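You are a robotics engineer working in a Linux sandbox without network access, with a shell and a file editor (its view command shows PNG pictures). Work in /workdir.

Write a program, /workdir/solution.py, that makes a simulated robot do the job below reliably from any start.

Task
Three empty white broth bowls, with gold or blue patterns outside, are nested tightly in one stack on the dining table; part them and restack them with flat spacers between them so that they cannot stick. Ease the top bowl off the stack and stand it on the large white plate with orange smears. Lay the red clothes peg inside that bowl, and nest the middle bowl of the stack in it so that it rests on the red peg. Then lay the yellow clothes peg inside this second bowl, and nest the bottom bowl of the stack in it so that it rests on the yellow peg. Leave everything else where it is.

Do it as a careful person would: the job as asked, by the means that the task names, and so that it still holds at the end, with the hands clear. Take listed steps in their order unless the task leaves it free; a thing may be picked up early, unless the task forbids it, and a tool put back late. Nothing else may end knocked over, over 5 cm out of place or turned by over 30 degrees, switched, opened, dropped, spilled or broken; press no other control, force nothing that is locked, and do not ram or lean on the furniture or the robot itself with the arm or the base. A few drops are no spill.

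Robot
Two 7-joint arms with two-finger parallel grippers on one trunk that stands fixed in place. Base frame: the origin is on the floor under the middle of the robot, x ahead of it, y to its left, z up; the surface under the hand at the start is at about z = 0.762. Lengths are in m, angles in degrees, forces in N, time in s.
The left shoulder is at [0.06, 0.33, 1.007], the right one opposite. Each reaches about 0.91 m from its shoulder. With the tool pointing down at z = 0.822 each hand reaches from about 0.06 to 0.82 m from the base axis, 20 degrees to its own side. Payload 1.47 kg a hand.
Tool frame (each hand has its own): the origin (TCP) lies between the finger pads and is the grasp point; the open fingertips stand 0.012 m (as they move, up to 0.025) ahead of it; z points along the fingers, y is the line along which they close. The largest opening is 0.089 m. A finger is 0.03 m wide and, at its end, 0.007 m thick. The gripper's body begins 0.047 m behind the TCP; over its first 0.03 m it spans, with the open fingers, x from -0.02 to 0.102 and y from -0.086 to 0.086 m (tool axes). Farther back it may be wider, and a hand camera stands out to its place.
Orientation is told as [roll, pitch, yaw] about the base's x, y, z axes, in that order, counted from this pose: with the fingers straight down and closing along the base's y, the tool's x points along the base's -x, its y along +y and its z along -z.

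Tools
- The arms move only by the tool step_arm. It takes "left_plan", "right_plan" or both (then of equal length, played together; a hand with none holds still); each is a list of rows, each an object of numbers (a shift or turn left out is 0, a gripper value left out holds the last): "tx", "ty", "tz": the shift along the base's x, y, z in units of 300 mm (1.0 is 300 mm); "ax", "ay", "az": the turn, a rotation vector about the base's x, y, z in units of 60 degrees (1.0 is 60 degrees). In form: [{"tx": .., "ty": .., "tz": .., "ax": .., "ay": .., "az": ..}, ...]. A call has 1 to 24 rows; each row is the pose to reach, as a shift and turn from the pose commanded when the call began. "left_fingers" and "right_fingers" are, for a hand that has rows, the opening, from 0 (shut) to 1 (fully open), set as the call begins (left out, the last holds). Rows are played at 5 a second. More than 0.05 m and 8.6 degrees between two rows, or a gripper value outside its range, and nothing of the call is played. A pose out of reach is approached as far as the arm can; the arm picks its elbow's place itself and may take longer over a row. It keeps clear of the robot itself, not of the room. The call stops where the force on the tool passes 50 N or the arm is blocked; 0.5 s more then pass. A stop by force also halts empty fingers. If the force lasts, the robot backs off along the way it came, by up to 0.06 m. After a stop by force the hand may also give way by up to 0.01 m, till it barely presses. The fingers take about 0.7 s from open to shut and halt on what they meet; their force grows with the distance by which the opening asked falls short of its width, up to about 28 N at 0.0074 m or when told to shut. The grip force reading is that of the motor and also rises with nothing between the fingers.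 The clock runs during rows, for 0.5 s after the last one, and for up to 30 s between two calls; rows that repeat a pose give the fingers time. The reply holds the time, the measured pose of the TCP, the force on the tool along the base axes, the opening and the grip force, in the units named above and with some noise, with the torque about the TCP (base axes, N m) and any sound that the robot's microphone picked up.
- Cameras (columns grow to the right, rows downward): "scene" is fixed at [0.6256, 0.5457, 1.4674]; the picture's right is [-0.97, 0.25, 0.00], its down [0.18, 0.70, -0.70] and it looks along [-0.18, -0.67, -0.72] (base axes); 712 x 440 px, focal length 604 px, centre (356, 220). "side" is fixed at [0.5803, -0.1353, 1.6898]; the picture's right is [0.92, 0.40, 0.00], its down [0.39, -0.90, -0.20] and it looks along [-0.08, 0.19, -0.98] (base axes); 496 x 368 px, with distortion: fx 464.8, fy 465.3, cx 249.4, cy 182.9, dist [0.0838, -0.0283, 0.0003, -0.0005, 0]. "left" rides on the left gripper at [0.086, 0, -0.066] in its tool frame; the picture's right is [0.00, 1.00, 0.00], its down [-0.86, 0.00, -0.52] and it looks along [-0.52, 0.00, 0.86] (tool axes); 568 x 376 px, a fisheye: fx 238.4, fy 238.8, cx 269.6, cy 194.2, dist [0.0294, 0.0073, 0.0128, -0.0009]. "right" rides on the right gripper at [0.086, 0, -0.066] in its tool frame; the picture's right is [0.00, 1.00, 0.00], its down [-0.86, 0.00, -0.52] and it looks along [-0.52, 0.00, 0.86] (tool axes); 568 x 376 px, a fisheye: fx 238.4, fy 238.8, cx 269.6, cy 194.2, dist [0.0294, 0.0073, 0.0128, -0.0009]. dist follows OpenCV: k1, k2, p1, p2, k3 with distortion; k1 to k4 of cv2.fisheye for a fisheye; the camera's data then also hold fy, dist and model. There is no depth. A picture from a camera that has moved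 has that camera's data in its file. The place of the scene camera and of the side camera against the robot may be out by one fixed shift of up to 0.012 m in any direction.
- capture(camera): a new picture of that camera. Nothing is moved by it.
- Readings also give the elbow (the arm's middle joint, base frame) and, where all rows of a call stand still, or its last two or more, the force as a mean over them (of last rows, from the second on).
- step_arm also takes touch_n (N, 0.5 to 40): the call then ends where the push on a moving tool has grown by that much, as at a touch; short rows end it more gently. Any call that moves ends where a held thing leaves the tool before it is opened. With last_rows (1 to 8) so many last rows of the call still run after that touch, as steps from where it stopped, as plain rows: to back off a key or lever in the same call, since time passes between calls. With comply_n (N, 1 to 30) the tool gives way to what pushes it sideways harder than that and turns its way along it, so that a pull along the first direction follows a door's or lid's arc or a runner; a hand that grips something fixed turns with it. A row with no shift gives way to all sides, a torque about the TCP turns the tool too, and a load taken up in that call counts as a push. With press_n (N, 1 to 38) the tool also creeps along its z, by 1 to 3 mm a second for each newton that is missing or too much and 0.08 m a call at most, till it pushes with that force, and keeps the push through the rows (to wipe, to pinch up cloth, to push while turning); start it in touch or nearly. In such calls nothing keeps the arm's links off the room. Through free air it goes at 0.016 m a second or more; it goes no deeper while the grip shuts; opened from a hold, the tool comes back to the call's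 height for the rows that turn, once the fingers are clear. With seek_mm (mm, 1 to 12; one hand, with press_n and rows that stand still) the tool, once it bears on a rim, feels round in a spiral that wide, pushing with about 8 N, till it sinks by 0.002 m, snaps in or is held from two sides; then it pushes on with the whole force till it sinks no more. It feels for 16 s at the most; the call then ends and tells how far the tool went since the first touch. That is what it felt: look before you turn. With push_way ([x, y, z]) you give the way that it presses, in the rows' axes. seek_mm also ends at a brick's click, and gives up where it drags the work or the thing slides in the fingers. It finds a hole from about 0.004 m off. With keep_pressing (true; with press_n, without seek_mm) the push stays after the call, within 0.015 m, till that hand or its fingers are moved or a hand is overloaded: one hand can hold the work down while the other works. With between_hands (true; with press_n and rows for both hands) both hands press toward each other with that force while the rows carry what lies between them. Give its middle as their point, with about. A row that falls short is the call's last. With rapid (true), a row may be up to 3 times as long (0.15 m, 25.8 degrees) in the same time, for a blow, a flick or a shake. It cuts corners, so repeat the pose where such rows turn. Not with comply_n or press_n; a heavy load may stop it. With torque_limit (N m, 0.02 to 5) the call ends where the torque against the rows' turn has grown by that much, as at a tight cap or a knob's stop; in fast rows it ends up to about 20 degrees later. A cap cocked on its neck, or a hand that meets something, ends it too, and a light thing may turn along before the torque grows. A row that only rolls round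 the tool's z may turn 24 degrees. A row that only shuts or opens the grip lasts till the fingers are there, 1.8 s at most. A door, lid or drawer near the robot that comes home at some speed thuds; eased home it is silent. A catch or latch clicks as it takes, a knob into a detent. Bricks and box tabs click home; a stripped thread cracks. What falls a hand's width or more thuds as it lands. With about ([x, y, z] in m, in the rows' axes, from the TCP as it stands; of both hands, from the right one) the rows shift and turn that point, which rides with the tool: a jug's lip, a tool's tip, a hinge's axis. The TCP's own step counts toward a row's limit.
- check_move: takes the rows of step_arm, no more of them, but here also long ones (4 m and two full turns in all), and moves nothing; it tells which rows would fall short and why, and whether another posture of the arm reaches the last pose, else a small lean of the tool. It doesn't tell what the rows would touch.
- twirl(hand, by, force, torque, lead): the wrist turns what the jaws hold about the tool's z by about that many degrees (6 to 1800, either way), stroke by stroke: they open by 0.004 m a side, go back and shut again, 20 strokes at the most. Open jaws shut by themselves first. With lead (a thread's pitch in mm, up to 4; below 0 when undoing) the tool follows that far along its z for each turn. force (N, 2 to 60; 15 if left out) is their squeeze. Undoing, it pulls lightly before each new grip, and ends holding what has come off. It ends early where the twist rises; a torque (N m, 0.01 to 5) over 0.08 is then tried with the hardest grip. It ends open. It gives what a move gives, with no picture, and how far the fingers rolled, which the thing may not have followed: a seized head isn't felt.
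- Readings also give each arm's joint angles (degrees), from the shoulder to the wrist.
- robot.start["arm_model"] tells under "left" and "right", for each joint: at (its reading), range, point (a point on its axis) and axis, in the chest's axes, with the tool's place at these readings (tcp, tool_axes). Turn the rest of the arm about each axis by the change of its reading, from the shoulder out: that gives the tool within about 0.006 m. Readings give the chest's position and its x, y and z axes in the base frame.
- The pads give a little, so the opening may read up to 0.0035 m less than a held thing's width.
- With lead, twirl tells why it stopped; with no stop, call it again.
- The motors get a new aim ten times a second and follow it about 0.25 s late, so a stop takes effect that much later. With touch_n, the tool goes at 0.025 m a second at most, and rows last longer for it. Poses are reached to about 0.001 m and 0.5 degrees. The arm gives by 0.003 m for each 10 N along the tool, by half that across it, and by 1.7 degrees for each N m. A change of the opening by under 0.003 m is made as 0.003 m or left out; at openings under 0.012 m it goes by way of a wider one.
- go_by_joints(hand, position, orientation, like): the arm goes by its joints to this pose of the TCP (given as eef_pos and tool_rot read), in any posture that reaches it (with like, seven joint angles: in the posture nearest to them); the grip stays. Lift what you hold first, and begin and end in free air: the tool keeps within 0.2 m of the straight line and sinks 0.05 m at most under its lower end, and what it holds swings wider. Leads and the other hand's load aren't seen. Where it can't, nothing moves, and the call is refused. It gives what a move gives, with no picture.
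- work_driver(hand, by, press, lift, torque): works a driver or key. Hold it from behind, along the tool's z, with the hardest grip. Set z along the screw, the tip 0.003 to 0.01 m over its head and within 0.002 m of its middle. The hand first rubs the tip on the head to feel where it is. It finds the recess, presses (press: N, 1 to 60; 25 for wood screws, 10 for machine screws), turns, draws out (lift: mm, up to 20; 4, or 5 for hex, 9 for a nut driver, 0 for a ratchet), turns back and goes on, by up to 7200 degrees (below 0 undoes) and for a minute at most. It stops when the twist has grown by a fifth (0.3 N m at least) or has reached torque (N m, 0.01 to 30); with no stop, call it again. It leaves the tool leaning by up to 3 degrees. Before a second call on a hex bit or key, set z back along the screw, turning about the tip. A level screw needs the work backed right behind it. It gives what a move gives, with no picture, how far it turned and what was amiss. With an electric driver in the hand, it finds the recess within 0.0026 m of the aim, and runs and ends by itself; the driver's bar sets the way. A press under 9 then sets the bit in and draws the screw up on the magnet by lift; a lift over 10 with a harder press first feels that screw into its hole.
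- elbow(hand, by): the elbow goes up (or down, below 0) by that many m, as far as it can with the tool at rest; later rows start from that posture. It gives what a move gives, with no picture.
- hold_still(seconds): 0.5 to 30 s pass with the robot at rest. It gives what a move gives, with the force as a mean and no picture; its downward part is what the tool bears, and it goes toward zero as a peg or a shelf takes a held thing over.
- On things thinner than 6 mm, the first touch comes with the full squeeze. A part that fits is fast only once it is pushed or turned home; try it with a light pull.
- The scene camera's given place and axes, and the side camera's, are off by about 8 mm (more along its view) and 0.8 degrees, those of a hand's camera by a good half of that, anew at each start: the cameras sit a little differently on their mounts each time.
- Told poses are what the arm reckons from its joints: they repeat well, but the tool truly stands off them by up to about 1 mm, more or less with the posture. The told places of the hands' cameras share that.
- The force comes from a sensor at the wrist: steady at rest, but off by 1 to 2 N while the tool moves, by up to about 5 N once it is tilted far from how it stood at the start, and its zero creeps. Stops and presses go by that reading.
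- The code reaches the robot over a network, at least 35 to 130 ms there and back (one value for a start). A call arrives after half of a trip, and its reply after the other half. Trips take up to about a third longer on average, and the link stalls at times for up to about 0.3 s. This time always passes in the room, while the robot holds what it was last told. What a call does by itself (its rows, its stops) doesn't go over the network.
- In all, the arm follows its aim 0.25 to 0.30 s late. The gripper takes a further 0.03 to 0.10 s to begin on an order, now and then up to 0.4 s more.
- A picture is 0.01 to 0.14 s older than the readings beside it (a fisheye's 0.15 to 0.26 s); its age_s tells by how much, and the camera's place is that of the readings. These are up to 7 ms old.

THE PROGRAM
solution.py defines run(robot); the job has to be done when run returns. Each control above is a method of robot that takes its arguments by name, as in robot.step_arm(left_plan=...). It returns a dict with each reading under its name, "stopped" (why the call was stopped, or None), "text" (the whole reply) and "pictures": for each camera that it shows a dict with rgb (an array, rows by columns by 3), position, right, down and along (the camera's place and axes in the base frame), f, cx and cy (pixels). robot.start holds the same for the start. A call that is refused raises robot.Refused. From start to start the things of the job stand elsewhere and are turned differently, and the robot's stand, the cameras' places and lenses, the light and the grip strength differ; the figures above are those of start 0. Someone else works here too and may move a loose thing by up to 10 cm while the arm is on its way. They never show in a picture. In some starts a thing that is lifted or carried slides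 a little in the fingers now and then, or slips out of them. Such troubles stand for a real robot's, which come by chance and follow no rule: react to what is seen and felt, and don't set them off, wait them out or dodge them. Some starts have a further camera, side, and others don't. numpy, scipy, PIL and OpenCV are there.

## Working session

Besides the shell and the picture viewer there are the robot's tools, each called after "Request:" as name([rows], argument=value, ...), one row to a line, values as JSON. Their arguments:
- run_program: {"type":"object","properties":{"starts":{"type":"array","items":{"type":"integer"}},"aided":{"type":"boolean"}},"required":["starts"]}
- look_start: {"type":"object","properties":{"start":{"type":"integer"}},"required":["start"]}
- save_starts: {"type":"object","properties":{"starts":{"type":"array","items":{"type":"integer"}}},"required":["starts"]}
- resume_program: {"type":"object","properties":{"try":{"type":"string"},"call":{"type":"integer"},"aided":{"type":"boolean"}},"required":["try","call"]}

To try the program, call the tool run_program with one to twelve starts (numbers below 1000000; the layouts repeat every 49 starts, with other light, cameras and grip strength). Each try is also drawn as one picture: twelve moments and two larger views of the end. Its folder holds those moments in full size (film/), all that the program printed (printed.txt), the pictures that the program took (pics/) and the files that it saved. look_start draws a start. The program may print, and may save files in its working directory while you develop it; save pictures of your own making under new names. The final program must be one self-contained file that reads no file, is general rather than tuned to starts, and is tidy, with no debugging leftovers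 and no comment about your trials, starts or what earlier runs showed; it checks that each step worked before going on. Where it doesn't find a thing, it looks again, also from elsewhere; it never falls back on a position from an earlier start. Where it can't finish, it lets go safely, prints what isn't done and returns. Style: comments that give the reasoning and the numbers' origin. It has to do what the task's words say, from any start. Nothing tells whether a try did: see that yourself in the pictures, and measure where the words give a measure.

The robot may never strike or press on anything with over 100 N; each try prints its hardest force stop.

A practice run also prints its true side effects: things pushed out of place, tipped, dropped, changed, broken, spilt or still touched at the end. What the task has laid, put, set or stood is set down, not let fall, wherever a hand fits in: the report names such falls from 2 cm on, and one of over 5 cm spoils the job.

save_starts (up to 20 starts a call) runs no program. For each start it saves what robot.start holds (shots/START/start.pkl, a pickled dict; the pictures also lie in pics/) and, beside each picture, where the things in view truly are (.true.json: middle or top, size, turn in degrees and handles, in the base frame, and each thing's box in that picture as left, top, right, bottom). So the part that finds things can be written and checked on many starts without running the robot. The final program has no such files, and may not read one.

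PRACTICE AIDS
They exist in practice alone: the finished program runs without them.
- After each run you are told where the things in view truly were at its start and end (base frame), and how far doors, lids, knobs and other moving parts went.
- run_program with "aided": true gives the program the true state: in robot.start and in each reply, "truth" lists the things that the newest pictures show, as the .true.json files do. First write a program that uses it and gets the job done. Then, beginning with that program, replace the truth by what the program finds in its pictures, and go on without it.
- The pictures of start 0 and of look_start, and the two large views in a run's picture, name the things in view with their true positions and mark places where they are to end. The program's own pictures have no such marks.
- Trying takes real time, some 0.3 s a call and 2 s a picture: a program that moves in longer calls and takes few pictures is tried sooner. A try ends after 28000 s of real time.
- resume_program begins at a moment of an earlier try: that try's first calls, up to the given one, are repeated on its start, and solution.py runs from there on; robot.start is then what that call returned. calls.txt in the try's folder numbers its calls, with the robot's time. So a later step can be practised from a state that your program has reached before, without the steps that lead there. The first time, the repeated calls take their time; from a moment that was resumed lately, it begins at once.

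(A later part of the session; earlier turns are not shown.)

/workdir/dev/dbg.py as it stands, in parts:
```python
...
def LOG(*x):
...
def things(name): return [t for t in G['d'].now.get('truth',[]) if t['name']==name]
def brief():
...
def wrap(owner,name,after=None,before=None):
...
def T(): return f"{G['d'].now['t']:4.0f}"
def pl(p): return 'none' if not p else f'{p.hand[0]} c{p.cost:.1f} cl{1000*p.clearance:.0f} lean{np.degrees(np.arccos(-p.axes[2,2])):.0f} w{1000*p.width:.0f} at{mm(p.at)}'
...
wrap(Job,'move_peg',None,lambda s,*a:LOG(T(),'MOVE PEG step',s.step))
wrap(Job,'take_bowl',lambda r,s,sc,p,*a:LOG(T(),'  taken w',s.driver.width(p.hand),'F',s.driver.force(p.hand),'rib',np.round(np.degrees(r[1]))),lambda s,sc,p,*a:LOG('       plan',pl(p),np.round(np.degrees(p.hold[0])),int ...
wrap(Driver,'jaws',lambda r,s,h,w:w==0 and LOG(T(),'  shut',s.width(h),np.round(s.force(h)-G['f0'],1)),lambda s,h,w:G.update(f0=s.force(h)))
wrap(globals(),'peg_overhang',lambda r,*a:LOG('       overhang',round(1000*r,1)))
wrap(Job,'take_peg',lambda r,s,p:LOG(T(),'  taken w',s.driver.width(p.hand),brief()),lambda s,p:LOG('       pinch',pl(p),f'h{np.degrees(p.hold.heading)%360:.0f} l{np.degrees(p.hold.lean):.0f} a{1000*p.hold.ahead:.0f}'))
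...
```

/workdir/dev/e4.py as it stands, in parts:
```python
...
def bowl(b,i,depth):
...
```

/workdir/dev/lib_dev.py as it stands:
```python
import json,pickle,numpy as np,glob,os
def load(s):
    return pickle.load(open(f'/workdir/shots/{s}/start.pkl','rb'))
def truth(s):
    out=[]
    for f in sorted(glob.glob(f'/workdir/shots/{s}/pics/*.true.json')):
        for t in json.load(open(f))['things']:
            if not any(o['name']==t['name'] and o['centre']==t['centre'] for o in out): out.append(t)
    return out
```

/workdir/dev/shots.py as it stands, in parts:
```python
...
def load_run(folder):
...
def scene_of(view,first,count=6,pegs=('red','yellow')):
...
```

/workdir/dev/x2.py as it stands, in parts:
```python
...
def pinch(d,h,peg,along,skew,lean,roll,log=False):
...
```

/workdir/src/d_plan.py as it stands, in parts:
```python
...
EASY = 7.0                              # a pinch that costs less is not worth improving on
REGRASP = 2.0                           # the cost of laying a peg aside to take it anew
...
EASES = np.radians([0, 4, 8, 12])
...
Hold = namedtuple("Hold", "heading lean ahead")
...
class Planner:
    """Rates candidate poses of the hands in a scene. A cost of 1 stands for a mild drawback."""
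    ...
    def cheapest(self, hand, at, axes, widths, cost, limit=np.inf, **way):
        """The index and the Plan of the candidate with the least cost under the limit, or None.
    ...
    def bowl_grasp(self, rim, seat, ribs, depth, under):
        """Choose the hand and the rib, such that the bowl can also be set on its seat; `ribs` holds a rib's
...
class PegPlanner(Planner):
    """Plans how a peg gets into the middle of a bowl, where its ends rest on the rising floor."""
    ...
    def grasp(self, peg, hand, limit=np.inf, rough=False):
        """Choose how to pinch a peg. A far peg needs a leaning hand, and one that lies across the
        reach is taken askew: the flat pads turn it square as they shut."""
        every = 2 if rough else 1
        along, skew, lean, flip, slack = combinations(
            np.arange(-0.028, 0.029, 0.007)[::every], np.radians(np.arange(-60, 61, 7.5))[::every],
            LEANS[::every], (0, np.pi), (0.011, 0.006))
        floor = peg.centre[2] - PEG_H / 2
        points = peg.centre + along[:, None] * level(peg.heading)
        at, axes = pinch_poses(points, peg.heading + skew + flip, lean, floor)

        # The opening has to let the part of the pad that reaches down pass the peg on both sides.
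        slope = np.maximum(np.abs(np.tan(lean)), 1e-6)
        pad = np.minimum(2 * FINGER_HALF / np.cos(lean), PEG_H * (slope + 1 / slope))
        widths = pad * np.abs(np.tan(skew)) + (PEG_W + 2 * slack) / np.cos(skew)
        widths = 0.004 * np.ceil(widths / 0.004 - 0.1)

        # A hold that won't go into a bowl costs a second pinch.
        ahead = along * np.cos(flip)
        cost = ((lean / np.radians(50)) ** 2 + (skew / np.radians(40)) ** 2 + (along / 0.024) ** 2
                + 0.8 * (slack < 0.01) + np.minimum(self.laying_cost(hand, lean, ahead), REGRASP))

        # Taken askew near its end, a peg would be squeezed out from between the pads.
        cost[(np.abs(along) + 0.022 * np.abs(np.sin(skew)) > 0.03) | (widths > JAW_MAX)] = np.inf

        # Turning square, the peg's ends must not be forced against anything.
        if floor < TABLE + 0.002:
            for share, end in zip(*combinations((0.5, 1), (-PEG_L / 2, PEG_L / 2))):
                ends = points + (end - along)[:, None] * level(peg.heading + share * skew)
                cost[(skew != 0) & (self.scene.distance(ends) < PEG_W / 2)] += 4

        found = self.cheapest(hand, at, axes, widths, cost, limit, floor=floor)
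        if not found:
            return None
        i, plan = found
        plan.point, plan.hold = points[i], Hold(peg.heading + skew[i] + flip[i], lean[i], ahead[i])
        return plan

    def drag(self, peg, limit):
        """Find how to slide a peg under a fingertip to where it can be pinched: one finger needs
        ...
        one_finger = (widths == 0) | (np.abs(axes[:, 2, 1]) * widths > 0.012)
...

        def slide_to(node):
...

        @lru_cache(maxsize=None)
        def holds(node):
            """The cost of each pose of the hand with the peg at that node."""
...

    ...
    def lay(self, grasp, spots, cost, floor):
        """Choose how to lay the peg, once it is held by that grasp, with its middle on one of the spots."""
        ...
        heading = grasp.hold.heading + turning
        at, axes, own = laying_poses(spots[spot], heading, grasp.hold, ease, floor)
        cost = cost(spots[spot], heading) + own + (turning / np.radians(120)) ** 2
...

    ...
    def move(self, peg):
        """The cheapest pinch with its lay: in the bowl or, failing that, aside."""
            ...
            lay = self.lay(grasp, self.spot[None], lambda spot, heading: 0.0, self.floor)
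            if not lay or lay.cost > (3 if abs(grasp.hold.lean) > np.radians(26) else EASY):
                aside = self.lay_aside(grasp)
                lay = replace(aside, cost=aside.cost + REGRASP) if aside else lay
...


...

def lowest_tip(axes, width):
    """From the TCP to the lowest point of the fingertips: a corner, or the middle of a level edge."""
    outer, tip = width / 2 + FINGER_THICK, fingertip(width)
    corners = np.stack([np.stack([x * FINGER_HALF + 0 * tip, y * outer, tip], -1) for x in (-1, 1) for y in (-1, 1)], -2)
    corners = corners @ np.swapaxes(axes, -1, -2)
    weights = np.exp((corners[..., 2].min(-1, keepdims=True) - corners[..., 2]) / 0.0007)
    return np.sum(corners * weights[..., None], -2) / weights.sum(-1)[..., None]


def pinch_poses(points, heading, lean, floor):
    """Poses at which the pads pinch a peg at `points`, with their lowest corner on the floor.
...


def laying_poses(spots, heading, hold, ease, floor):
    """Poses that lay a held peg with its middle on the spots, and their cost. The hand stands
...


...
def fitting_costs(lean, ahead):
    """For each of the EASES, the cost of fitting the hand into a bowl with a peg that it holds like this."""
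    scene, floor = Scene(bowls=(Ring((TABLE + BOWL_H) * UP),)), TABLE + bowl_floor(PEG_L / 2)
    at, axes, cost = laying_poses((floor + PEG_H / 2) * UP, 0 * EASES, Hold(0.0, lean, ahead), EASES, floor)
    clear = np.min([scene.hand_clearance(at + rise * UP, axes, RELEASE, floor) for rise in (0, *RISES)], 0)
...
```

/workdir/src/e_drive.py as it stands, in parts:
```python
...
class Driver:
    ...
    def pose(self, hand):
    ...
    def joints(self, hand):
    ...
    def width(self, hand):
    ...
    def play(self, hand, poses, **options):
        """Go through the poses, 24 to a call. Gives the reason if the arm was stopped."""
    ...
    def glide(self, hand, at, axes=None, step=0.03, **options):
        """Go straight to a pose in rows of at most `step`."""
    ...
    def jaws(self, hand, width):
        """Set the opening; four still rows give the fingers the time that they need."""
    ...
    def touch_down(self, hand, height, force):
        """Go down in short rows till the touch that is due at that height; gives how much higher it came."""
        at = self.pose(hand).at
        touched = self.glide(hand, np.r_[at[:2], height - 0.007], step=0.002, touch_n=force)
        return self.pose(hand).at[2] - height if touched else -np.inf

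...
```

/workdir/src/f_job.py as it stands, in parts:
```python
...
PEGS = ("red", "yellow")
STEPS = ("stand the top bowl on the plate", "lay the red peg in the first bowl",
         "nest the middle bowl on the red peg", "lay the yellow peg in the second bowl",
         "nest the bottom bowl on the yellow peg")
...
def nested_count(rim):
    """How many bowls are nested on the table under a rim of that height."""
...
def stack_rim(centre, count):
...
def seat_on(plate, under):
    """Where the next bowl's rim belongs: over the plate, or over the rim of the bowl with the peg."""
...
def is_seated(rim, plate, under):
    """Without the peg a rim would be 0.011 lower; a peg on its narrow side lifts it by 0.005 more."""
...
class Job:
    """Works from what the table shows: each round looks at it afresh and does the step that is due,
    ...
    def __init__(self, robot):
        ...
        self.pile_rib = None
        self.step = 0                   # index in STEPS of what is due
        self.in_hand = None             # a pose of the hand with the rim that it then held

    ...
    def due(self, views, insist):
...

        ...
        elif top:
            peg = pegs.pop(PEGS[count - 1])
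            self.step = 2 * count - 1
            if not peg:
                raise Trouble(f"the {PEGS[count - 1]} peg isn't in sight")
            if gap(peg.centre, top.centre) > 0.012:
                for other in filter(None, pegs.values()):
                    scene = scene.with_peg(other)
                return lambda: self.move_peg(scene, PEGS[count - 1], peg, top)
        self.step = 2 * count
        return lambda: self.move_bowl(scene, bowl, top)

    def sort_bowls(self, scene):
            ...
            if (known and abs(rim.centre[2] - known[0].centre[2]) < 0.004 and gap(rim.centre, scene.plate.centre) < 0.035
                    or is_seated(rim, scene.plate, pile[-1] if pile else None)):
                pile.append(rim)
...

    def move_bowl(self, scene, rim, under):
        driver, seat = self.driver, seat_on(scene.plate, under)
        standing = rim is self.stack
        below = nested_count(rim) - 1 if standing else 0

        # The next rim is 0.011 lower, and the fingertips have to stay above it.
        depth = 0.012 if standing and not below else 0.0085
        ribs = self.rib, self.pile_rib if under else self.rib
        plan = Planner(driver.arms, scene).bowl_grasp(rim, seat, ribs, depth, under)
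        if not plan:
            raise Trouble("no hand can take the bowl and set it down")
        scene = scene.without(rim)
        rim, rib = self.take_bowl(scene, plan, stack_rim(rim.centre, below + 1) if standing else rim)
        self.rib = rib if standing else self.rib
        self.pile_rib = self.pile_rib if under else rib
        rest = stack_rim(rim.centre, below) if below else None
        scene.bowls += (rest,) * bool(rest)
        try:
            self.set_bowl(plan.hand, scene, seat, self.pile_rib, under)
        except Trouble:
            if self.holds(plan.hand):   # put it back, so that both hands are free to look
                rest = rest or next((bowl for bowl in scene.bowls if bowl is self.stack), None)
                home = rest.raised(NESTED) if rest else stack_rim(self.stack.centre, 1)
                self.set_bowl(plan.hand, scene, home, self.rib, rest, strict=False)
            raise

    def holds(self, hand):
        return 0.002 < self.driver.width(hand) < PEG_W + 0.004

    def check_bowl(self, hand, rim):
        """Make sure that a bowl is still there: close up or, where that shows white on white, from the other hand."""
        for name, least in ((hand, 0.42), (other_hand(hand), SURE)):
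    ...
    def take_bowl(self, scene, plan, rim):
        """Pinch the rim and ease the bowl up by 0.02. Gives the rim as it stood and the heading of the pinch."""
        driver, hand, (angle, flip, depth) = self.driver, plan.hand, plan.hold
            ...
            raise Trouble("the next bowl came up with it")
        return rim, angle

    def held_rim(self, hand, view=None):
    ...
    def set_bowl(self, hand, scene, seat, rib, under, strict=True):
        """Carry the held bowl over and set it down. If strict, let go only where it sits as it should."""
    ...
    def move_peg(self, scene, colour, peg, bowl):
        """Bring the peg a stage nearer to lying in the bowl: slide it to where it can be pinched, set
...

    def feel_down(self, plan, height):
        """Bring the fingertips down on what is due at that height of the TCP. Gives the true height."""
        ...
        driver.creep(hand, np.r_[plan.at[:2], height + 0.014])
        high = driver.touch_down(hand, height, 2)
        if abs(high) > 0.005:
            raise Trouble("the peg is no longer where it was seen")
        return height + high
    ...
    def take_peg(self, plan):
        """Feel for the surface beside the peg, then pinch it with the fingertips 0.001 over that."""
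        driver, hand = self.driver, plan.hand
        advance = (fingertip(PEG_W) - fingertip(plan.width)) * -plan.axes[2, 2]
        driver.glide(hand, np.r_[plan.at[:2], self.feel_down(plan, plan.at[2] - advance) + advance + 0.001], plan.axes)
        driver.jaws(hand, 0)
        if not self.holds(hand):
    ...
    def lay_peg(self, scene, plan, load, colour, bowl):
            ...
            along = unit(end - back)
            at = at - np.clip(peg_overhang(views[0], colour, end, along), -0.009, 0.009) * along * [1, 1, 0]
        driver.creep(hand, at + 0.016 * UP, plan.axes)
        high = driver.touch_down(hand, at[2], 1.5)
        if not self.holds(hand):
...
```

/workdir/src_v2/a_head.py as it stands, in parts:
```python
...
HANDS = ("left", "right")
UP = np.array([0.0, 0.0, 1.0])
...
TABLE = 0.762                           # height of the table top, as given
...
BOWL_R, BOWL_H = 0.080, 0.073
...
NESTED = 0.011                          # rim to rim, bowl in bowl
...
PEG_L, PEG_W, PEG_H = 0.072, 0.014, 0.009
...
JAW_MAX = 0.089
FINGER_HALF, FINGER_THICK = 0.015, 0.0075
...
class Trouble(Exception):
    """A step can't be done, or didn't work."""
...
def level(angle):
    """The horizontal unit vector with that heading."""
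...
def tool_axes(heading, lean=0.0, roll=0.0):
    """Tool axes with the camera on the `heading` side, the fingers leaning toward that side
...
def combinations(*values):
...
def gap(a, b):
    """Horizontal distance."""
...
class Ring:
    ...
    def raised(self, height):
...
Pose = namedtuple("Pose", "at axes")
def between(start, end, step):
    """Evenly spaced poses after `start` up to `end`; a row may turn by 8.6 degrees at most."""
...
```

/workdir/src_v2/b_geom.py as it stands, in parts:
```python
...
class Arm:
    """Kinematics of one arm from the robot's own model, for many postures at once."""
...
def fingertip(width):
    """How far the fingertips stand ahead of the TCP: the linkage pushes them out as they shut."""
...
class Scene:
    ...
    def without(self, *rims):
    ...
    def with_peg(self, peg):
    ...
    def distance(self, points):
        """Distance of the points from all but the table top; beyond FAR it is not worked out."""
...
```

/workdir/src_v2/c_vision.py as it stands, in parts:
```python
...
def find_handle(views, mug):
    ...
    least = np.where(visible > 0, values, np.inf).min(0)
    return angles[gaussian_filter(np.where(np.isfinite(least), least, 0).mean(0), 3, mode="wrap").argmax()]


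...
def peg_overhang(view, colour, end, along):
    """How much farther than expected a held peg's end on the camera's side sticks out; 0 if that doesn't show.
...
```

```bash
cd /workdir && sed -n '/MOVE PEG step 1/,/MOVE BOWL step 2/p' runs/019_start20/log.txt | grep -v "fit #\|SCENE\|yellow" | sed -E 's/B\[[^ ]* //g; s/L\[.*//' | cut -c1-140; echo; sed -n '/MOVE PEG step 3/,$p' runs/019_start25/log.txt | sed -E 's/y-?[0-9]+//g; s/L\[.*//' | cut -c1-260 | head -24
```

```text
 106 MOVE PEG step 1
       slide l c5.1 cl9 lean40 w89 at[884,124,801] [0,-30,0]
 151   touch -0.1 F [-0.2  0.   1.1] w 0.0889
 152   slid P[859,169,766]h156t0 P[484,21,766]h95t0 
 155   ! left [881,95,976] [-0.1 -0.5  0.8]  ['left hand out of reach, approached as far as the arm can: row 10 (row 10: the arm is stretche
       red e[0.4,-0.9,0.5] 1 [0.98, 0.71, 0.51]
 180 MOVE PEG step 1
       slide l c4.4 cl9 lean40 w89 at[883,117,801] [0,-15,0]
 224   touch -0.1 F [0.  0.7 0.8] w 0.0889
 226   slid P[858,168,766]h156t0 P[484,21,766]h95t0 
 228   ! left [882,103,988] [-0.5 -0.3  0.4]  ['left hand out of reach, approached as far as the arm can: row 10 (row 10: the arm is stretch
       red e[0.9,-1.3,0.5] 0 [0.96, 0.71, 0.49]
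 251 MOVE PEG step 1
       slide l c4.2 cl10 lean44 w89 at[902,156,817] [0,-15,0]
 296   touch -1.0 F [ 0.1 -0.5  0.6] w 0.0889
 297   slid P[860,155,766]h156t0 P[484,21,766]h95t0 
       red e[0.4,-0.8,0.5] 0 [0.94, 0.73, 0.44]
 325 MOVE PEG step 1
       slide l c4.1 cl10 lean56 w89 at[896,123,815] [-30,-60,0]
 371   touch -0.6 F [-0.1 -0.4  0.4] w 0.0889
 374   slid P[840,92,766]h145t0 P[484,21,766]h95t0 
       red e[1.4,-2.0,0.5] 0 [0.91, 0.85, 0.72]
 400 MOVE PEG step 1
       pinch l c6.7 cl8 lean32 w64 at[837,91,791] h4 l32 a0
 427   touch 0.4 F [ 0.  -0.1  0.9] w 0.064
 430   shut 0.0143 [0.1 0.4 2.7]
 430   taken w 0.0143 P[836,90,767]h7t1 P[484,21,766]h95t0 
       to l c1.3 cl15 lean24 w24 at[609,103,812]
 435   carried z 0.8905 w 0.0143 P[604,103,863]h6t8 P[484,21,766]h95t0 
       overhang -5.0
 443   touch 0.9 F [-0.7 -0.1  0.4] w 0.0143
       red e[0.4,-0.4,-1.5] 0 [0.92, 0.81, 0.79]
 472 MOVE BOWL step 2

 533 MOVE PEG step 3
       pinch l c0.2 cl20 lean8 w40 at[471,-41,789] h275 l8 a0
 553   ! left [472,-41,851] [-0.5  0.1  1. ] stopped in row 8 (left hand): the force on the tool changed by as much as was asked; the commanded p [] B[610,104,802]t0 B[612,104,824]t1 B[578,-55,798]t0 P[610,105,784]h30t1 P[471,-45,766]h87t0 
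 553 TROUBLE the left hand didn't get where it was sent (stopped in row 8 (left hand): the force on the tool changed by as much as was asked; the commanded pose now lies on the row's line, as far along as the tool got) | B[610,104,802]t0 B[612,104,824]t1 B[578
 578 SCENE #67+6 e[-0.4,-1.1,-1.1]t0.5/0 e[-0.6,0.1,-0.9]t1.8/1 plate e[-0.2,-0.6,0.5]t0.0/0 mug [750,224] 278 | B[610,104,802]t0 B[612,104,824]t1 B[578,-55,798]t0 P[610,105,784]h30t1 P[471,-45,766]h87t0 
       yellow e[0.2,1.0,0.5] 1 [0.74, 0.73, 0.5]
 578 MOVE PEG step 3
       pinch l c6.7 cl15 lean56 w88 at[461,-31,788] h328 l56 a-7
 607   touch 0.2 F [-0.8  1.1 -1.3] w 0.0888
 610   shut 0.0139 [ 0.4 -0.3  0.5]
 610   taken w 0.0139 B[610,104,802]t0 B[612,104,824]t1 B[578,-55,798]t0 P[610,105,784]h30t1 P[500,-55,767]h148t1 
       to l c4.0 cl24 lean56 w24 at[469,-147,788]
 614   carried z 0.8791 w 0.0139 B[610,104,802]t0 B[612,104,824]t1 B[603,-64,798]t0 P[610,105,784]h30t1 P[516,-149,851]h177t8 
 618   touch 14.1 F [-0.6  0.9 -1.2] w 0.0139
 647 SCENE #73+6 e[0.3,-1.0,-0.9]t0.5/0 e[-0.5,0.2,-1.0]t1.7/1 plate e[0.0,-0.4,0.5]t0.0/0 mug [750,224] 279 | B[610,104,802]t0 B[612,104,824]t1 B[603,-64,798]t0 P[610,105,784]h30t1 P[514,-148,766]h178t0 
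       yellow e[-0.1,-0.8,0.5] 1 [1.01, 0.77, 0.56]
 647 MOVE PEG step 3
       pinch l c0.4 cl18 lean8 w36 at[504,-149,789] h179 l-8 a7
 672   touch 0.7 F [-0.5  0.2  0.5] w 0.0356
 674   shut 0.0139 [0.  0.1 0.6]
 674   taken w 0.0139 B[610,104,802]t0 B[612,104,824]t1 B[603,-64,798]t0 P[610,105,784]h30t1 P[514,-149,767]h179t1 
       to l c0.6 cl16 lean4 w24 at[606,98,829]
 680   carried z 0.9069 w 0.0139 B[610,104,802]t0 B[612,104,824]t1 B[603,-64,798]t0 P[610,105,784]h30t1 P[613,103,881]h39t4 
 682   fit #80 e[-0.1,2.9,-0.8]t1.8/1 s0.86 v1.71
```

```bash
cd /workdir && for s in 1 10 13 20 21 25 27 33 35 42 46 82; do echo "== $s: " $(grep -c "slide " runs/019_start$s/log.txt) slides; grep -E "slide |slid |red e" runs/019_start$s/log.txt | sed -E 's/B\[[^ ]* //g; s/L\[.*//; s/ +/ /g; s/\[[0-9.]+, .*//' | awk '/slide/{s=$0} /slid /{print "  " s " -> " $3 " " $4}' ; done
```

```text
== 1:  0 slides
== 10:  2 slides
   slide l c1.1 cl19 lean56 w0 at[866,302,796] [0,15,0] -> P[875,275,766]h115t0 P[480,60,766]h0t0
   slide l c1.0 cl19 lean52 w0 at[865,314,797] [15,15,0] -> P[888,288,766]h115t0 P[480,60,766]h0t0
== 13:  0 slides
== 20:  4 slides
   slide l c5.1 cl9 lean40 w89 at[884,124,801] [0,-30,0] -> P[859,169,766]h156t0 P[484,21,766]h95t0
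   slide l c4.4 cl9 lean40 w89 at[883,117,801] [0,-15,0] -> P[858,168,766]h156t0 P[484,21,766]h95t0
   slide l c4.2 cl10 lean44 w89 at[902,156,817] [0,-15,0] -> P[860,155,766]h156t0 P[484,21,766]h95t0
   slide l c4.1 cl10 lean56 w89 at[896,123,815] [-30,-60,0] -> P[840,92,766]h145t0 P[484,21,766]h95t0
== 21:  0 slides
== 25:  2 slides
   slide l c6.0 cl8 lean44 w89 at[897,137,811] [0,-30,0] -> P[865,140,766]h170t0 P[471,-45,766]h87t0
   slide l c2.8 cl12 lean48 w0 at[862,133,799] [-30,-45,0] -> P[837,97,766]h171t0 P[471,-45,766]h87t0
== 27:  2 slides
   slide l c3.3 cl12 lean52 w0 at[918,236,794] [-30,60,0] -> P[890,247,766]h80t0 P[470,-15,766]h65t0
   slide l c0.5 cl18 lean40 w0 at[890,266,800] [-15,15,0] -> P[876,261,766]h80t0 P[470,-15,766]h65t0
== 33:  0 slides
== 35:  1 slides
   slide l c0.7 cl17 lean48 w0 at[873,260,798] [-15,15,0] -> P[858,249,766]h86t0 P[475,-11,766]h84t0
== 42:  0 slides
== 46:  2 slides
   slide l c3.5 cl11 lean60 w0 at[860,231,795] [-15,60,0] -> P[839,246,766]h81t0 P[483,43,766]h98t0
   slide l c0.5 cl20 lean40 w0 at[848,273,796] [-15,15,0] -> P[824,260,766]h81t0 P[483,43,766]h98t0
== 82:  0 slides
```

```bash
cd /workdir && grep -n "SCENE" runs/019_start20/log.txt | cut -c1-30; cat > /tmp/b.py <<'E'
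import sys; sys.path.insert(0,'/workdir/dev')
from shots import *
np.set_printoptions(precision=1,suppress=True,linewidth=200)
def story(run,firsts):
  D,view,n=load_run(run)
  arms={h:Arm(D['start'],h) for h in HANDS}
  for first in firsts:
    views,sc,P=scene_of(view,first,6)
    peg=P['red']; bowl=min(sc.bowls,key=lambda r:gap(r.centre,sc.plate.centre)); pl=PegPlanner(arms,sc.with_peg(P['yellow']),bowl)
    p,q=pl.move(peg)
    r=pl.drag(peg,p.cost if p else np.inf)
    plan,sl=r
    t=max([t for t in views[-1].truth if t['name']=='clothes peg'],key=lambda t:t['centre'][0])
    h=np.radians(t['yaw']+90); F=np.array([level(h),level(h+np.pi/2),UP]).T
    print(first,'at',plan.at*1000,'w',plan.width,'slide',sl@F*1000,'point',(plan.point-t['centre'])@F*1000,'tool down',-plan.axes[2]*100, t['size'])
    tip=fingertip(plan.width)
    for y in (-1,1):
      for x in (-1,1):
        for yy in (plan.width/2,plan.width/2+FINGER_THICK):
          c=plan.at+plan.axes@[x*FINGER_HALF,y*yy,tip]
          if c[2]<plan.point[2]+0.008: print('    ',x,y,round(yy*1000),(c-t['centre'])@F*1000)
story('runs/019_start20',[12,18,24])
E
timeout 550 python /tmp/b.py
```

```text
1:  26 SCENE #0+6 e[-0.8,-1.1,
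18: 106 SCENE #12+6 e[-0.7,-1.
26: 180 SCENE #18+6 e[-0.8,-1.
34: 251 SCENE #24+6 e[-0.8,-1.
41: 325 SCENE #30+6 e[-0.9,-1.
48: 400 SCENE #36+6 e[-0.7,-1.
61: 472 SCENE #44+6 e[-0.7,-1.
77: 550 SCENE #56+6 e[-0.7,-0.
89: 621 SCENE #64+6 e[-0.7,-0.
104: 697 SCENE #76+6 e[-1.1,-0
12 at [883.6 124.4 800.7] w 0.089 slide [-12.2  27.4   0. ] point [-15.4   0.9   5. ] tool down [-60.4 -22.   76.6] [0.014, 0.072, 0.009]
     -1 -1 44 [-19.3   7.1   6.6]
     -1 -1 52 [-15.4   0.9   5. ]
18 at [883.1 117.  800.7] w 0.089 slide [-6.1 13.7  0. ] point [-14.8   0.5   5. ] tool down [-60.4 -22.   76.6] [0.014, 0.072, 0.009]
     -1 -1 44 [-18.6   6.7   6.6]
     -1 -1 52 [-14.8   0.5   5. ]
24 at [902.1 155.5 817. ] w 0.089 slide [-6.1 13.7  0. ] point [-15.4   0.7   5. ] tool down [ 12.1 -68.4  71.9] [0.014, 0.072, 0.009]
     -1 -1 52 [-30.7  26.    8.6]
     1 -1 44 [-19.6  -2.8  10.1]
     1 -1 52 [-15.3   0.6   5. ]
```

```bash
cd /workdir && cat > dev/pinches.py <<'E'
import re,glob,sys,numpy as np
def pegs(l): return [(np.array([int(a),int(b)]),int(h),int(t)) for a,b,c,h,t in re.findall(r'P\[(-?\d+),(-?\d+),(\d+)\]h(\d+)t(\d+)',l)]
for f in sorted(sum((glob.glob(f'runs/{p}_start*/log.txt') for p in sys.argv[1:]),[])):
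    last=None; pin=None; tk=None
    for l in open(f):
        if 'SCENE' in l: last=pegs(l)
        m=re.search(r'pinch (\w) c([\d.]+) cl(\d+) lean\d+ w(\d+) at\[(-?\d+),(-?\d+),\d+\] h(\d+) l(-?\d+) a(-?\d+)',l)
        if m: pin=m
        if 'taken' in l and pin and pegs(l):
            at=np.array([int(pin[5]),int(pin[6])]); H=np.radians(int(pin[7])); a=int(pin[9])
            k=int(np.argmin([np.linalg.norm(p[0]-at) for p in last])); b=last[k]; n=pegs(l)[k]
            skew=(int(pin[7])-b[1]+90)%180-90; h0=H-np.radians(skew)
            u=np.array([np.cos(H),np.sin(H)]); exp=b[0]+a*np.array([np.cos(h0),np.sin(h0)])-a*u
            if abs(skew)>12 or abs(int(pin[8]))>35: print(f[5:-8],f'c{pin[2]} w{pin[4]} lean {pin[8]} skew {skew} ahead {a}: fwd {(n[0]-exp)@u:.0f} side {(n[0]-exp)@[-u[1],u[0]]:.0f} dh {(n[1]-int(pin[7])+90)%180-90} tilt {n[2]}',re.search(r'w ([\d.]+)',l)[1])
            pin=None
E
python dev/pinches.py 013 014 018 019
```

```text
014_start4 c6.2 w44 lean 52 skew -30 ahead -14: fwd 8 side -0 dh 1 tilt 3 0.0145
014_start4 c4.6 w36 lean 52 skew 0 ahead -21: fwd 0 side 0 dh 1 tilt 0 0.014
014_start4 c4.6 w36 lean 52 skew 0 ahead -21: fwd 0 side 0 dh 0 tilt 0 0.014
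014_start4 c0.9 w48 lean -12 skew -15 ahead 7: fwd -1 side -0 dh 0 tilt 2 0.014
018_start22 c5.6 w56 lean 52 skew -44 ahead 14: fwd 2 side 1 dh 3 tilt 0 0.0145
018_start39 c4.8 w40 lean 60 skew -7 ahead -21: fwd 1 side -2 dh -1 tilt 2 0.014
018_start4 c4.8 w48 lean 52 skew -23 ahead -7: fwd -2 side -0 dh -1 tilt 1 0.014
019_start1 c5.6 w48 lean 56 skew 38 ahead -14: fwd 4 side 1 dh 1 tilt 1 0.0141
019_start10 c6.7 w32 lean 56 skew 14 ahead -21: fwd 3 side 4 dh 2 tilt 1 0.0144
019_start20 c6.7 w64 lean 32 skew 38 ahead 0: fwd -3 side -3 dh 3 tilt 1 0.0143
019_start25 c5.7 w56 lean 52 skew 45 ahead -7: fwd 1 side -2 dh 1 tilt 1 0.0139
019_start25 c0.7 w52 lean 12 skew 23 ahead -7: fwd 6 side -2 dh -1 tilt 2 0.0139
019_start25 c6.7 w88 lean 56 skew 61 ahead -7: fwd 26 side 1 dh 0 tilt 1 0.0139
019_start27 c5.5 w72 lean 60 skew 45 ahead -14: fwd 18 side -2 dh -5 tilt 1 0.0144
019_start35 c6.3 w56 lean 64 skew 31 ahead -14: fwd 5 side 0 dh 0 tilt 1 0.0139
019_start46 c5.6 w44 lean 60 skew 30 ahead -14: fwd 1 side 0 dh 2 tilt 1 0.014
```

```bash
cd /workdir && python - <<'E'
p='src/d_plan.py'; s=open(p).read()
old=s[s.index("        # Taken askew near its end"):s.index("        found = self.cheapest(hand, at, axes, widths, cost, limit, floor=floor)")]
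new='''        # Taken askew near its end, a peg would be squeezed out from between the pads; all the more
        # since the fingertips move ahead as they shut.
        advance = (fingertip(PEG_W) - fingertip(widths)) * np.sin(lean)
        cost[(np.abs(ahead - advance) + 0.025 * np.abs(np.sin(skew)) > 0.03) | (widths > JAW_MAX)] = np.inf

        # Turning square and going up, the peg's ends must not catch on anything.
        if floor < TABLE + 0.002:
            for share, rise in ((0.5, 0), (1, 0), (1, 0.03), (1, 0.06), (1, 0.09)):
                for end in (-PEG_L / 2, PEG_L / 2):
                    ends = points + (end - along)[:, None] * level(peg.heading + share * skew) + rise * UP
                    cost[((skew != 0) | (rise > 0)) & (self.scene.distance(ends) < PEG_W / 2)] += 4

'''
s=s.replace(old,new)
s=s.replace("np.radians(np.arange(-60, 61, 7.5))[::every]","np.radians(np.arange(-45, 46, 7.5))[::every]")
old=s[s.index("def lowest_tip("):s.index("def pinch_poses(")]
new='''def lowest_tip(axes, width):
    """From the TCP to where the fingertips will touch: a corner, or the middle of a nearly level edge."""
    corners = [np.stack(np.broadcast_arrays(x * FINGER_HALF, y * (width / 2 + out), fingertip(width)), -1)
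               for x, y, out in zip(*combinations((-1, 1), (-1, 1), (0, FINGER_THICK)))]
    corners = np.stack(corners, -2) @ np.swapaxes(axes, -1, -2)
    weights = np.exp((corners[..., 2].min(-1, keepdims=True) - corners[..., 2]) / 0.002)
    return np.sum(corners * weights[..., None], -2) / weights.sum(-1)[..., None]


'''
s=s.replace(old,new)
old=s[s.index("def laying_poses("):s.index("@lru_cache(maxsize=None)\ndef fitting_costs")]
new='''def laying_poses(spots, heading, hold, ease):
    """Poses that lay a held peg with its middle on the spots, and their cost. The hand stands
    more upright by `ease` than when it took the peg; one end then touches first."""
    (at,), (axes,) = pinch_poses(hold.ahead * level([0.0]), 0.0, np.array([hold.lean]), -PEG_H / 2)
    middle, axes = -at @ axes, tool_axes(heading, hold.lean - np.sign(hold.lean) * ease)
    return spots + np.outer(PEG_L / 2 * np.sin(ease), UP) - axes @ middle, axes, (ease / np.radians(8)) ** 2


'''
s=s.replace(old,new)
s=s.replace("laying_poses(spots[spot], heading, grasp.hold, ease, floor)","laying_poses(spots[spot], heading, grasp.hold, ease)")
s=s.replace("Hold(0.0, lean, ahead), EASES, floor)","Hold(0.0, lean, ahead), EASES)")
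open(p,'w').write(s)
E
python - <<'E'
import sys; sys.path.insert(0,'/workdir/dev')
from vis import *
for lean,ahead in ((0.4,0.02),(-0.2,-0.01),(0.9,0.0)):
    sp=np.array([[0.5,0.1,0.8]]); h=np.array([1.0])
    print(1000*(laying_poses(sp,h,Hold(0,lean,ahead),np.zeros(1))[0]-pinch_poses(sp+ahead*level(h),h,np.array([lean]),0.8-PEG_H/2)[0]), 1000*(laying_poses(sp,h,Hold(0,lean,ahead),np.array([0.2]))[0]-pinch_poses(sp+ahead*level(h),h,np.array([lean-np.sign(lean)*0.2]),0.8-PEG_H/2)[0]))
E
(timeout 570 python dev/offl.py $(seq 0 2 48) > /tmp/o1.txt &  timeout 570 python dev/offl.py $(seq 1 2 48) > /tmp/o2.txt; wait); sort -n /tmp/o1.txt /tmp/o2.txt | sed -E 's/ z0\.[0-9]+//g; s/\[ */[/g; s/ +/ /g' | cut -c1-250
```

```text
[[0. 0. 0.]] [[3.78 5.89 4.45]]
[[0. 0. 0.]] [[-0.04 -0.07  8.06]]
[[0. 0. 0.]] [[0.38 0.59 7.25]]
0 R pinch(l c2.7 cl17 l32 w72) in(c0.7 cl15) | Y pinch(r c0.2 cl24 l4 w40) in(c0.1 cl16) 4s
1 R pinch(l c6.6 cl12 l56 w48) aside(c4.7 cl21) pinch(l c0.4 cl18 l16 w36) in(c0.3 cl18) | Y pinch(r c0.2 cl20 l8 w40) in(c0.1 cl16) 7s
2 R pinch(l c1.0 cl18 l28 w44) in(c0.5 cl15) | Y pinch(r c0.2 cl20 l8 w40) in(c0.1 cl16) 3s
3 R pinch(l c1.0 cl15 l8 w40) in(c0.1 cl16) | Y pinch(l c0.9 cl16 l8 w36) in(c0.3 cl17) 3s
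4 R drag(l c8.8 cl4 l44 w0 [0 -15]) drag(l c9.1 cl4 l44 w0 [-15 -15]) drag(l c4.0 cl11 l60 w50 [-45 -45]) drag(l c0.6 cl18 l44 w0 [-30 -15]) pinch(r c4.3 cl19 l44 w44) aside(c3.2 cl24) pinch(r c0.2 cl22 l8 w36) in(c0.1 cl16) | Y pinch(r c0.2 cl20 l8 
5 R drag(l c2.7 cl14 l60 w0 [0 -30]) drag(l c7.1 cl6 l52 w0 [-30 -45]) drag(l c0.8 cl17 l36 w0 [-30 -15]) pinch(r c5.6 cl15 l48 w32) aside(c3.2 cl24) pinch(r c0.3 cl23 l16 w36) in(c0.1 cl16) | Y pinch(l c0.6 cl17 l8 w48) in(c0.3 cl18) 91s
6 R pinch(l c3.4 cl10 l16 w36) in(c0.4 cl16) | Y pinch(l c0.1 cl18 l4 w36) in(c0.1 cl16) 3s
7 R pinch(l c2.8 cl16 l28 w52) in(c0.5 cl15) | Y pinch(l c0.5 cl18 l12 w40) in(c0.3 cl17) 4s
8 R pinch(l c1.8 cl18 l32 w40) in(c1.3 cl15) | Y pinch(r c0.2 cl20 l8 w40) in(c0.1 cl16) 3s
9 R pinch(l c4.2 cl15 l44 w60) in(c2.7 cl15) | Y pinch(r c0.2 cl20 l8 w40) in(c0.1 cl16) 3s
10 R drag(l c1.0 cl17 l52 w0 [-30 30]) pinch(l c5.6 cl14 l60 w36) aside(c7.3 cl24) pinch(l c0.6 cl17 l16 w36) in(c0.4 cl16) | Y pinch(l c0.2 cl20 l8 w40) in(c0.1 cl16) 18s
11 R drag(l c0.6 cl20 l44 w0 [15 -15]) pinch(l c6.2 cl10 l40 w40) aside(c3.6 cl14) pinch(l c1.0 cl20 l28 w40) in(c0.5 cl15) | Y pinch(r c0.2 cl24 l4 w40) in(c0.1 cl16) 29s
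12 R pinch(r c5.7 cl15 l52 w56) aside(c3.1 cl21) pinch(r c0.3 cl17 l8 w36) in(c0.1 cl16) | Y pinch(r c0.5 cl19 l8 w52) in(c0.1 cl16) 6s
13 R pinch(l c3.3 cl11 l12 w28) in(c0.0 cl17) | Y pinch(r c0.2 cl24 l4 w40) in(c0.1 cl16) 3s
14 R drag(l c0.7 cl22 l52 w0 [15 15]) pinch(l c3.7 cl17 l40 w48) in(c1.6 cl14) | Y pinch(l c0.1 cl18 l4 w36) in(c0.1 cl16) 19s
15 R pinch(l c1.8 cl20 l24 w64) in(c0.3 cl15) | Y pinch(l c0.2 cl19 l12 w36) in(c0.1 cl17) 3s
16 R drag(l c1.6 cl18 l52 w50 [0 -30]) drag(l c2.4 cl17 l64 w89 [0 -15]) drag(l c2.6 cl15 l40 w89 [0 -30]) drag(l c1.6 cl17 l56 w50 [-45 -45]) pinch(l c4.5 cl14 l52 w48) aside(c5.3 cl16) pinch(l c0.6 cl20 l12 w40) in(c0.3 cl17) | Y pinch(l c0.2 cl20 
17 R pinch(l c3.8 cl17 l44 w52) aside(c3.4 cl14) pinch(l c0.7 cl22 l24 w44) in(c0.4 cl16) | Y pinch(l c0.2 cl20 l4 w36) in(c0.1 cl16) 7s
18 R pinch(l c1.7 cl16 l32 w40) in(c0.7 cl15) | Y pinch(l c0.2 cl19 l12 w36) in(c0.1 cl17) 3s
19 R drag(l c0.7 cl20 l48 w0 [-60 15]) pinch(l c9.3 cl9 l60 w44) aside(c6.1 cl16) pinch(l c0.5 cl18 l12 w40) in(c0.3 cl17) | Y pinch(l c0.2 cl20 l8 w40) in(c0.1 cl16) 70s
20 R drag(l c6.1 cl7 l44 w89 [0 -15]) drag(l c3.9 cl10 l44 w89 [0 -15]) drag(l c2.8 cl14 l56 w89 [-30 -45]) drag(l c0.3 cl17 l32 w0 [-15 -30]) pinch(l c1.2 cl16 l28 w44) in(c0.5 cl15) | Y pinch(l c0.2 cl17 l4 w36) in(c0.1 cl16) 71s
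21 R pinch(l c6.2 cl11 l24 w28) in(c6.7 cl5) | Y pinch(r c0.2 cl20 l8 w40) in(c0.1 cl16) 4s
22 R drag(l c0.3 cl22 l32 w0 [0 15]) pinch(l c5.5 cl16 l48 w56) aside(c4.1 cl18) pinch(l c0.6 cl19 l16 w36) in(c0.4 cl16) | Y pinch(r c0.2 cl23 l12 w36) in(c1.1 cl17) 19s
23 R pinch(l c5.2 cl12 l60 w40) aside(c8.5 cl13) pinch(r c0.7 cl24 l24 w44) in(c0.4 cl16) | Y pinch(l c0.2 cl19 l12 w36) in(c0.1 cl17) 6s
24 R pinch(l c4.0 cl22 l56 w56) aside(c4.9 cl21) pinch(l c0.4 cl17 l16 w36) in(c0.3 cl18) | Y pinch(r c0.2 cl20 l8 w40) in(c0.1 cl16) 6s
25 R drag(l c6.3 cl7 l40 w89 [0 -15]) drag(l c3.4 cl12 l56 w0 [-30 -30]) drag(l c0.6 cl16 l36 w0 [-30 -30]) pinch(r c4.7 cl15 l44 w72) in(c2.7 cl15) | Y pinch(l c0.2 cl19 l8 w40) in(c0.1 cl16) 73s
26 R drag(l c0.5 cl21 l40 w0 [0 15]) pinch(l c5.8 cl15 l60 w44) aside(c4.7 cl23) pinch(r c0.4 cl24 l12 w48) in(c0.1 cl17) | Y pinch(r c0.2 cl24 l4 w40) in(c0.1 cl16) 20s
27 R drag(l c2.9 cl14 l60 w0 [-15 15]) drag(l c5.9 cl10 l68 w50 [-15 -15]) drag(l c5.6 cl9 l64 w89 [0 -15]) drag(l c3.7 cl12 l52 w89 [-15 -15]) drag(l c2.4 cl18 l60 w50 [-45 -45]) drag(l c0.3 cl20 l36 w0 [-15 -15]) pinch(r c4.2 cl18 l44 w60) aside(c3
28 R pinch(l c1.8 cl17 l28 w56) in(c0.8 cl14) | Y pinch(r c3.7 cl11 l12 w36) in(c0.5 cl15) 4s
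29 R pinch(l c4.8 cl16 l56 w36) aside(c5.6 cl18) pinch(l c0.6 cl16 l16 w44) in(c0.3 cl18) | Y pinch(l c0.2 cl20 l8 w40) in(c0.1 cl16) 6s
30 R drag(l c1.3 cl17 l44 w50 [-15 -45]) pinch(r c5.6 cl16 l44 w72) aside(c3.2 cl21) pinch(r c0.3 cl17 l8 w36) in(c0.1 cl16) | Y pinch(r c0.2 cl20 l8 w40) in(c0.1 cl16) 32s
31 R pinch(l c6.8 cl7 l24 w64) in(c0.3 cl15) | Y pinch(r c0.2 cl24 l4 w40) in(c0.1 cl16) 4s
32 R drag(l c1.4 cl19 l56 w0 [0 30]) pinch(l c6.2 cl13 l64 w36) aside(c6.1 cl14) pinch(l c0.4 cl17 l16 w44) in(c0.3 cl18) | Y pinch(r c0.2 cl20 l8 w40) in(c0.1 cl16) 15s
33 R pinch(l c5.0 cl14 l28 w28) in(c2.6 cl15) | Y pinch(l c0.2 cl20 l8 w40) in(c0.1 cl16) 3s
34 R pinch(l c2.3 cl12 l20 w60) in(c0.3 cl18) | Y pinch(l c0.2 cl20 l4 w40) in(c0.1 cl16) 3s
35 R drag(l c0.6 cl18 l44 w0 [-15 15]) pinch(l c6.4 cl14 l60 w56) aside(c10.8 cl22) pinch(l c0.5 cl17 l12 w36) in(c0.3 cl17) | Y pinch(l c0.1 cl24 l4 w36) in(c0.1 cl16) 13s
36 R pinch(l c0.6 cl19 l24 w40) in(c0.4 cl16) | Y pinch(l c0.2 cl20 l8 w40) in(c0.1 cl16) 3s
37 R pinch(r c3.7 cl18 l48 w40) aside(c2.3 cl18) pinch(l c1.0 cl18 l12 w60) in(c0.0 cl17) | Y pinch(r c0.2 cl24 l4 w36) in(c0.1 cl16) 10s
38 R drag(l c4.3 cl11 l40 w89 [0 -45]) drag(l c0.8 cl16 l48 w0 [-15 -30]) pinch(l c4.9 cl15 l48 w36) aside(c5.5 cl16) pinch(l c0.4 cl17 l16 w36) in(c0.3 cl18) | Y pinch(l c0.2 cl20 l8 w40) in(c0.1 cl16) 36s
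40 R pinch(l c3.7 cl16 l56 w44) aside(c4.8 cl23) pinch(l c0.8 cl15 l16 w36) in(c0.4 cl16) | Y pinch(l c0.2 cl19 l12 w36) in(c0.1 cl17) 6s
42 R pinch(l c3.4 cl10 l16 w36) in(c0.4 cl16) | Y pinch(l c4.8 cl14 l8 w28) in(c3.7 cl9) 4s
44 R pinch(l c4.6 cl16 l52 w72) aside(c3.9 cl16) pinch(r c0.1 cl24 l4 w36) in(c0.1 cl16) | Y pinch(r c0.2 cl24 l4 w40) in(c0.1 cl16) 6s
```

```bash
cd /workdir && python - <<'E'
p='src/d_plan.py'; s=open(p).read()
s=s.replace('''            if not lay or lay.cost > (3 if abs(grasp.hold.lean) > np.radians(26) else EASY):
''','''            if not lay or lay.cost > EASY or fitting_costs(grasp.hold.lean, grasp.hold.ahead).min() > REGRASP:
''')
open(p,'w').write(s)

p='src/e_drive.py'; s=open(p).read()
s=s.replace("np.r_[at[:2], height - 0.007]","np.r_[at[:2], height - 0.009]")
open(p,'w').write(s)

p='src/f_job.py'; s=open(p).read()
s=s.replace('''        self.step = 0                   # index in STEPS of what is due
''','''        self.set_down = False           # whether the bowl that was taken last was set on its seat, not dropped
        self.lays = dict.fromkeys(PEGS, 0)
        self.step = 0                   # index in STEPS of what is due
''')
s=s.replace('''            peg = pegs.pop(PEGS[count - 1])
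            self.step = 2 * count - 1
            if not peg:
                raise Trouble(f"the {PEGS[count - 1]} peg isn't in sight")
            if gap(peg.centre, top.centre) > 0.012:
                for other in filter(None, pegs.values()):
                    scene = scene.with_peg(other)
                return lambda: self.move_peg(scene, PEGS[count - 1], peg, top)
''','''            colour, self.step = PEGS[count - 1], 2 * count - 1
            peg = pegs.pop(colour)
            if not peg:
                raise Trouble(f"the {colour} peg isn't in sight")
            # A peg is laid and seen to within 0.003 each; the limit grows, so that it isn't laid anew for ever.
            if gap(peg.centre, top.centre) > 0.006 + 0.002 * self.lays[colour]:
                for other in filter(None, pegs.values()):
                    scene = scene.with_peg(other)
                return lambda: self.move_peg(scene, colour, peg, top)
''')
s=s.replace('''                    or is_seated(rim, scene.plate, pile[-1] if pile else None)):''','''                    or self.set_down and is_seated(rim, scene.plate, pile[-1] if pile else None)):''')
old=s[s.index("    def move_bowl("):s.index("    def holds(")]
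new='''    def move_bowl(self, scene, rim, under):
        """Take the bowl to its seat. One that lies askew on that seat may have knocked the peg aside,
        so it goes back where it came from, and the next look shows how the peg lies."""
        standing = rim is self.stack
        below = nested_count(rim) - 1 if standing else 0
        others = scene.without(rim)
        if below:
            others.bowls += (stack_rim(rim.centre, below),)
        rest = next((bowl for bowl in others.bowls if gap(bowl.centre, self.stack.centre) < 0.02), None)
        home = rest.raised(NESTED) if rest else stack_rim(self.stack.centre, 1)
        back = under and gap(rim.centre, under.centre) < BOWL_R / 2
        seat, rib, on = (home, self.rib, rest) if back else (seat_on(scene.plate, under), self.pile_rib, under)

        # The next rim is 0.011 lower, and the fingertips have to stay above it.
        depth = 0.012 if standing and not below else 0.0085
        plan = Planner(self.driver.arms, scene).bowl_grasp(rim, seat, (self.rib, rib if on else self.rib), depth, on)
        if not plan:
            raise Trouble("no hand can take the bowl and set it down")
        self.set_down = False
        felt = self.take_bowl(scene.without(rim), plan, stack_rim(rim.centre, below + 1) if standing else rim)
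        self.rib = felt if standing else self.rib
        self.pile_rib = self.pile_rib if under else felt
        try:
            if not back:
                self.set_bowl(plan.hand, others, seat, self.pile_rib, under)
                self.set_down = True
        finally:
            if not self.set_down and self.holds(plan.hand):     # both hands have to be free to look
                self.set_bowl(plan.hand, others, home, self.rib, rest, strict=False)

'''
s=s.replace(old,new)
s=s.replace('''ease the bowl up by 0.02. Gives the rim as it stood and the heading of the pinch."""''','''ease the bowl up by 0.02. Gives the heading of the rib that is pinched."""''')
s=s.replace("        return rim, angle\n","        return angle\n")
s=s.replace('''        high = driver.touch_down(hand, height, 2)
        if abs(high) > 0.005:
            raise Trouble("the peg is no longer where it was seen")''','''        high = driver.touch_down(hand, height, 2)
        if not -deeper < high < 0.005:
            raise Trouble("the peg is no longer where it was seen")''')
s=s.replace("def feel_down(self, plan, height):","def feel_down(self, plan, height, deeper=0.005):")
s=s.replace('''        """Feel for the surface beside the peg, then pinch it with the fingertips 0.001 over that."""''','''        """Feel for the surface beside the peg, then pinch it with the fingertips 0.001 over that.
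        In a bowl the peg bridges the floor, which then lies deeper."""''')
s=s.replace('''        driver.glide(hand, np.r_[plan.at[:2], self.feel_down(plan, plan.at[2] - advance) + advance + 0.001], plan.axes)
''','''        height = self.feel_down(plan, plan.at[2] - advance, deeper=0.009) + advance
        driver.glide(hand, np.r_[plan.at[:2], height + 0.001], plan.axes)
''')
s=s.replace('''            at = at - np.clip(peg_overhang(views[0], colour, end, along), -0.009, 0.009) * along * [1, 1, 0]
''','''            at = at - np.clip(peg_overhang(views[0], colour, end, along), -0.009, 0.009) * along * [1, 1, 0]
            self.lays[colour] += 1
''')
open(p,'w').write(s)

p='dev/dbg.py'; s=open(p).read()
s=s.replace("np.round(np.degrees(r[1]))","np.round(np.degrees(r))")
s=s.replace("""wrap(globals(),'peg_overhang',lambda r,*a:LOG('       overhang',round(1000*r,1)))""","""def _over(r,view,colour,end,along):
    TT=things('clothes peg'); t=TT and min(TT,key=lambda t:np.linalg.norm(end-t['centre']))
    LOG('       overhang',round(1000*r,1),'true',t and round(1000*float((t['centre']-end)@along+PEG_L/2),1))
wrap(globals(),'peg_overhang',_over)""")
open(p,'w').write(s)
E
cat > dev/drop.py <<'E'
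# practice harness: open the fingers once per bowl somewhere along its way, to try the recovery
_carry=Job.carry; _dropped=set(); _rng=None
def carry(self,hand,scene,plan,load,step):
    global _rng
    d=self.driver
    if _rng is None: _rng=np.random.default_rng(int(abs(d.robot.start['pictures']['left']['f'])*1000))
    if step<0.02 and self.step not in _dropped and plan:
        _dropped.add(self.step)
        route=Planner(d.arms,scene).route(hand,d.joints(hand),d.pose(hand),Pose(plan.at,plan.axes),d.width(hand),load,step)
        share=_rng.uniform(0.2,0.85); k=int(len(route)*np.arccos(1-2*share)/np.pi)
        d.play(hand,between(d.pose(hand),route[0],step)); d.play(hand,route[1:k+1])
        d.play(hand,route[k+1:k+4] or [route[-1]],**{hand+'_fingers':0.012/JAW_MAX}); d.rest(1.5); d.jaws(hand,0)
        LOG(T(),f'DROPPED share {share:.2f}',brief())
        raise Trouble('dropped on purpose')
    return _carry(self,hand,scene,plan,load,step)
Job.carry=carry
E
python dev/build.py dbg drop; sed -n '/def move_peg/,/def let_go/p' src/f_job.py | head -5
```

```text
1821 lines
    def move_peg(self, scene, colour, peg, bowl):
        """Bring the peg a stage nearer to lying in the bowl: slide it to where it can be pinched, set
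        it aside where it can be pinched more upright, or lay it in."""
        planner = PegPlanner(self.driver.arms, scene, bowl)
        plan, lay = planner.move(peg)
```

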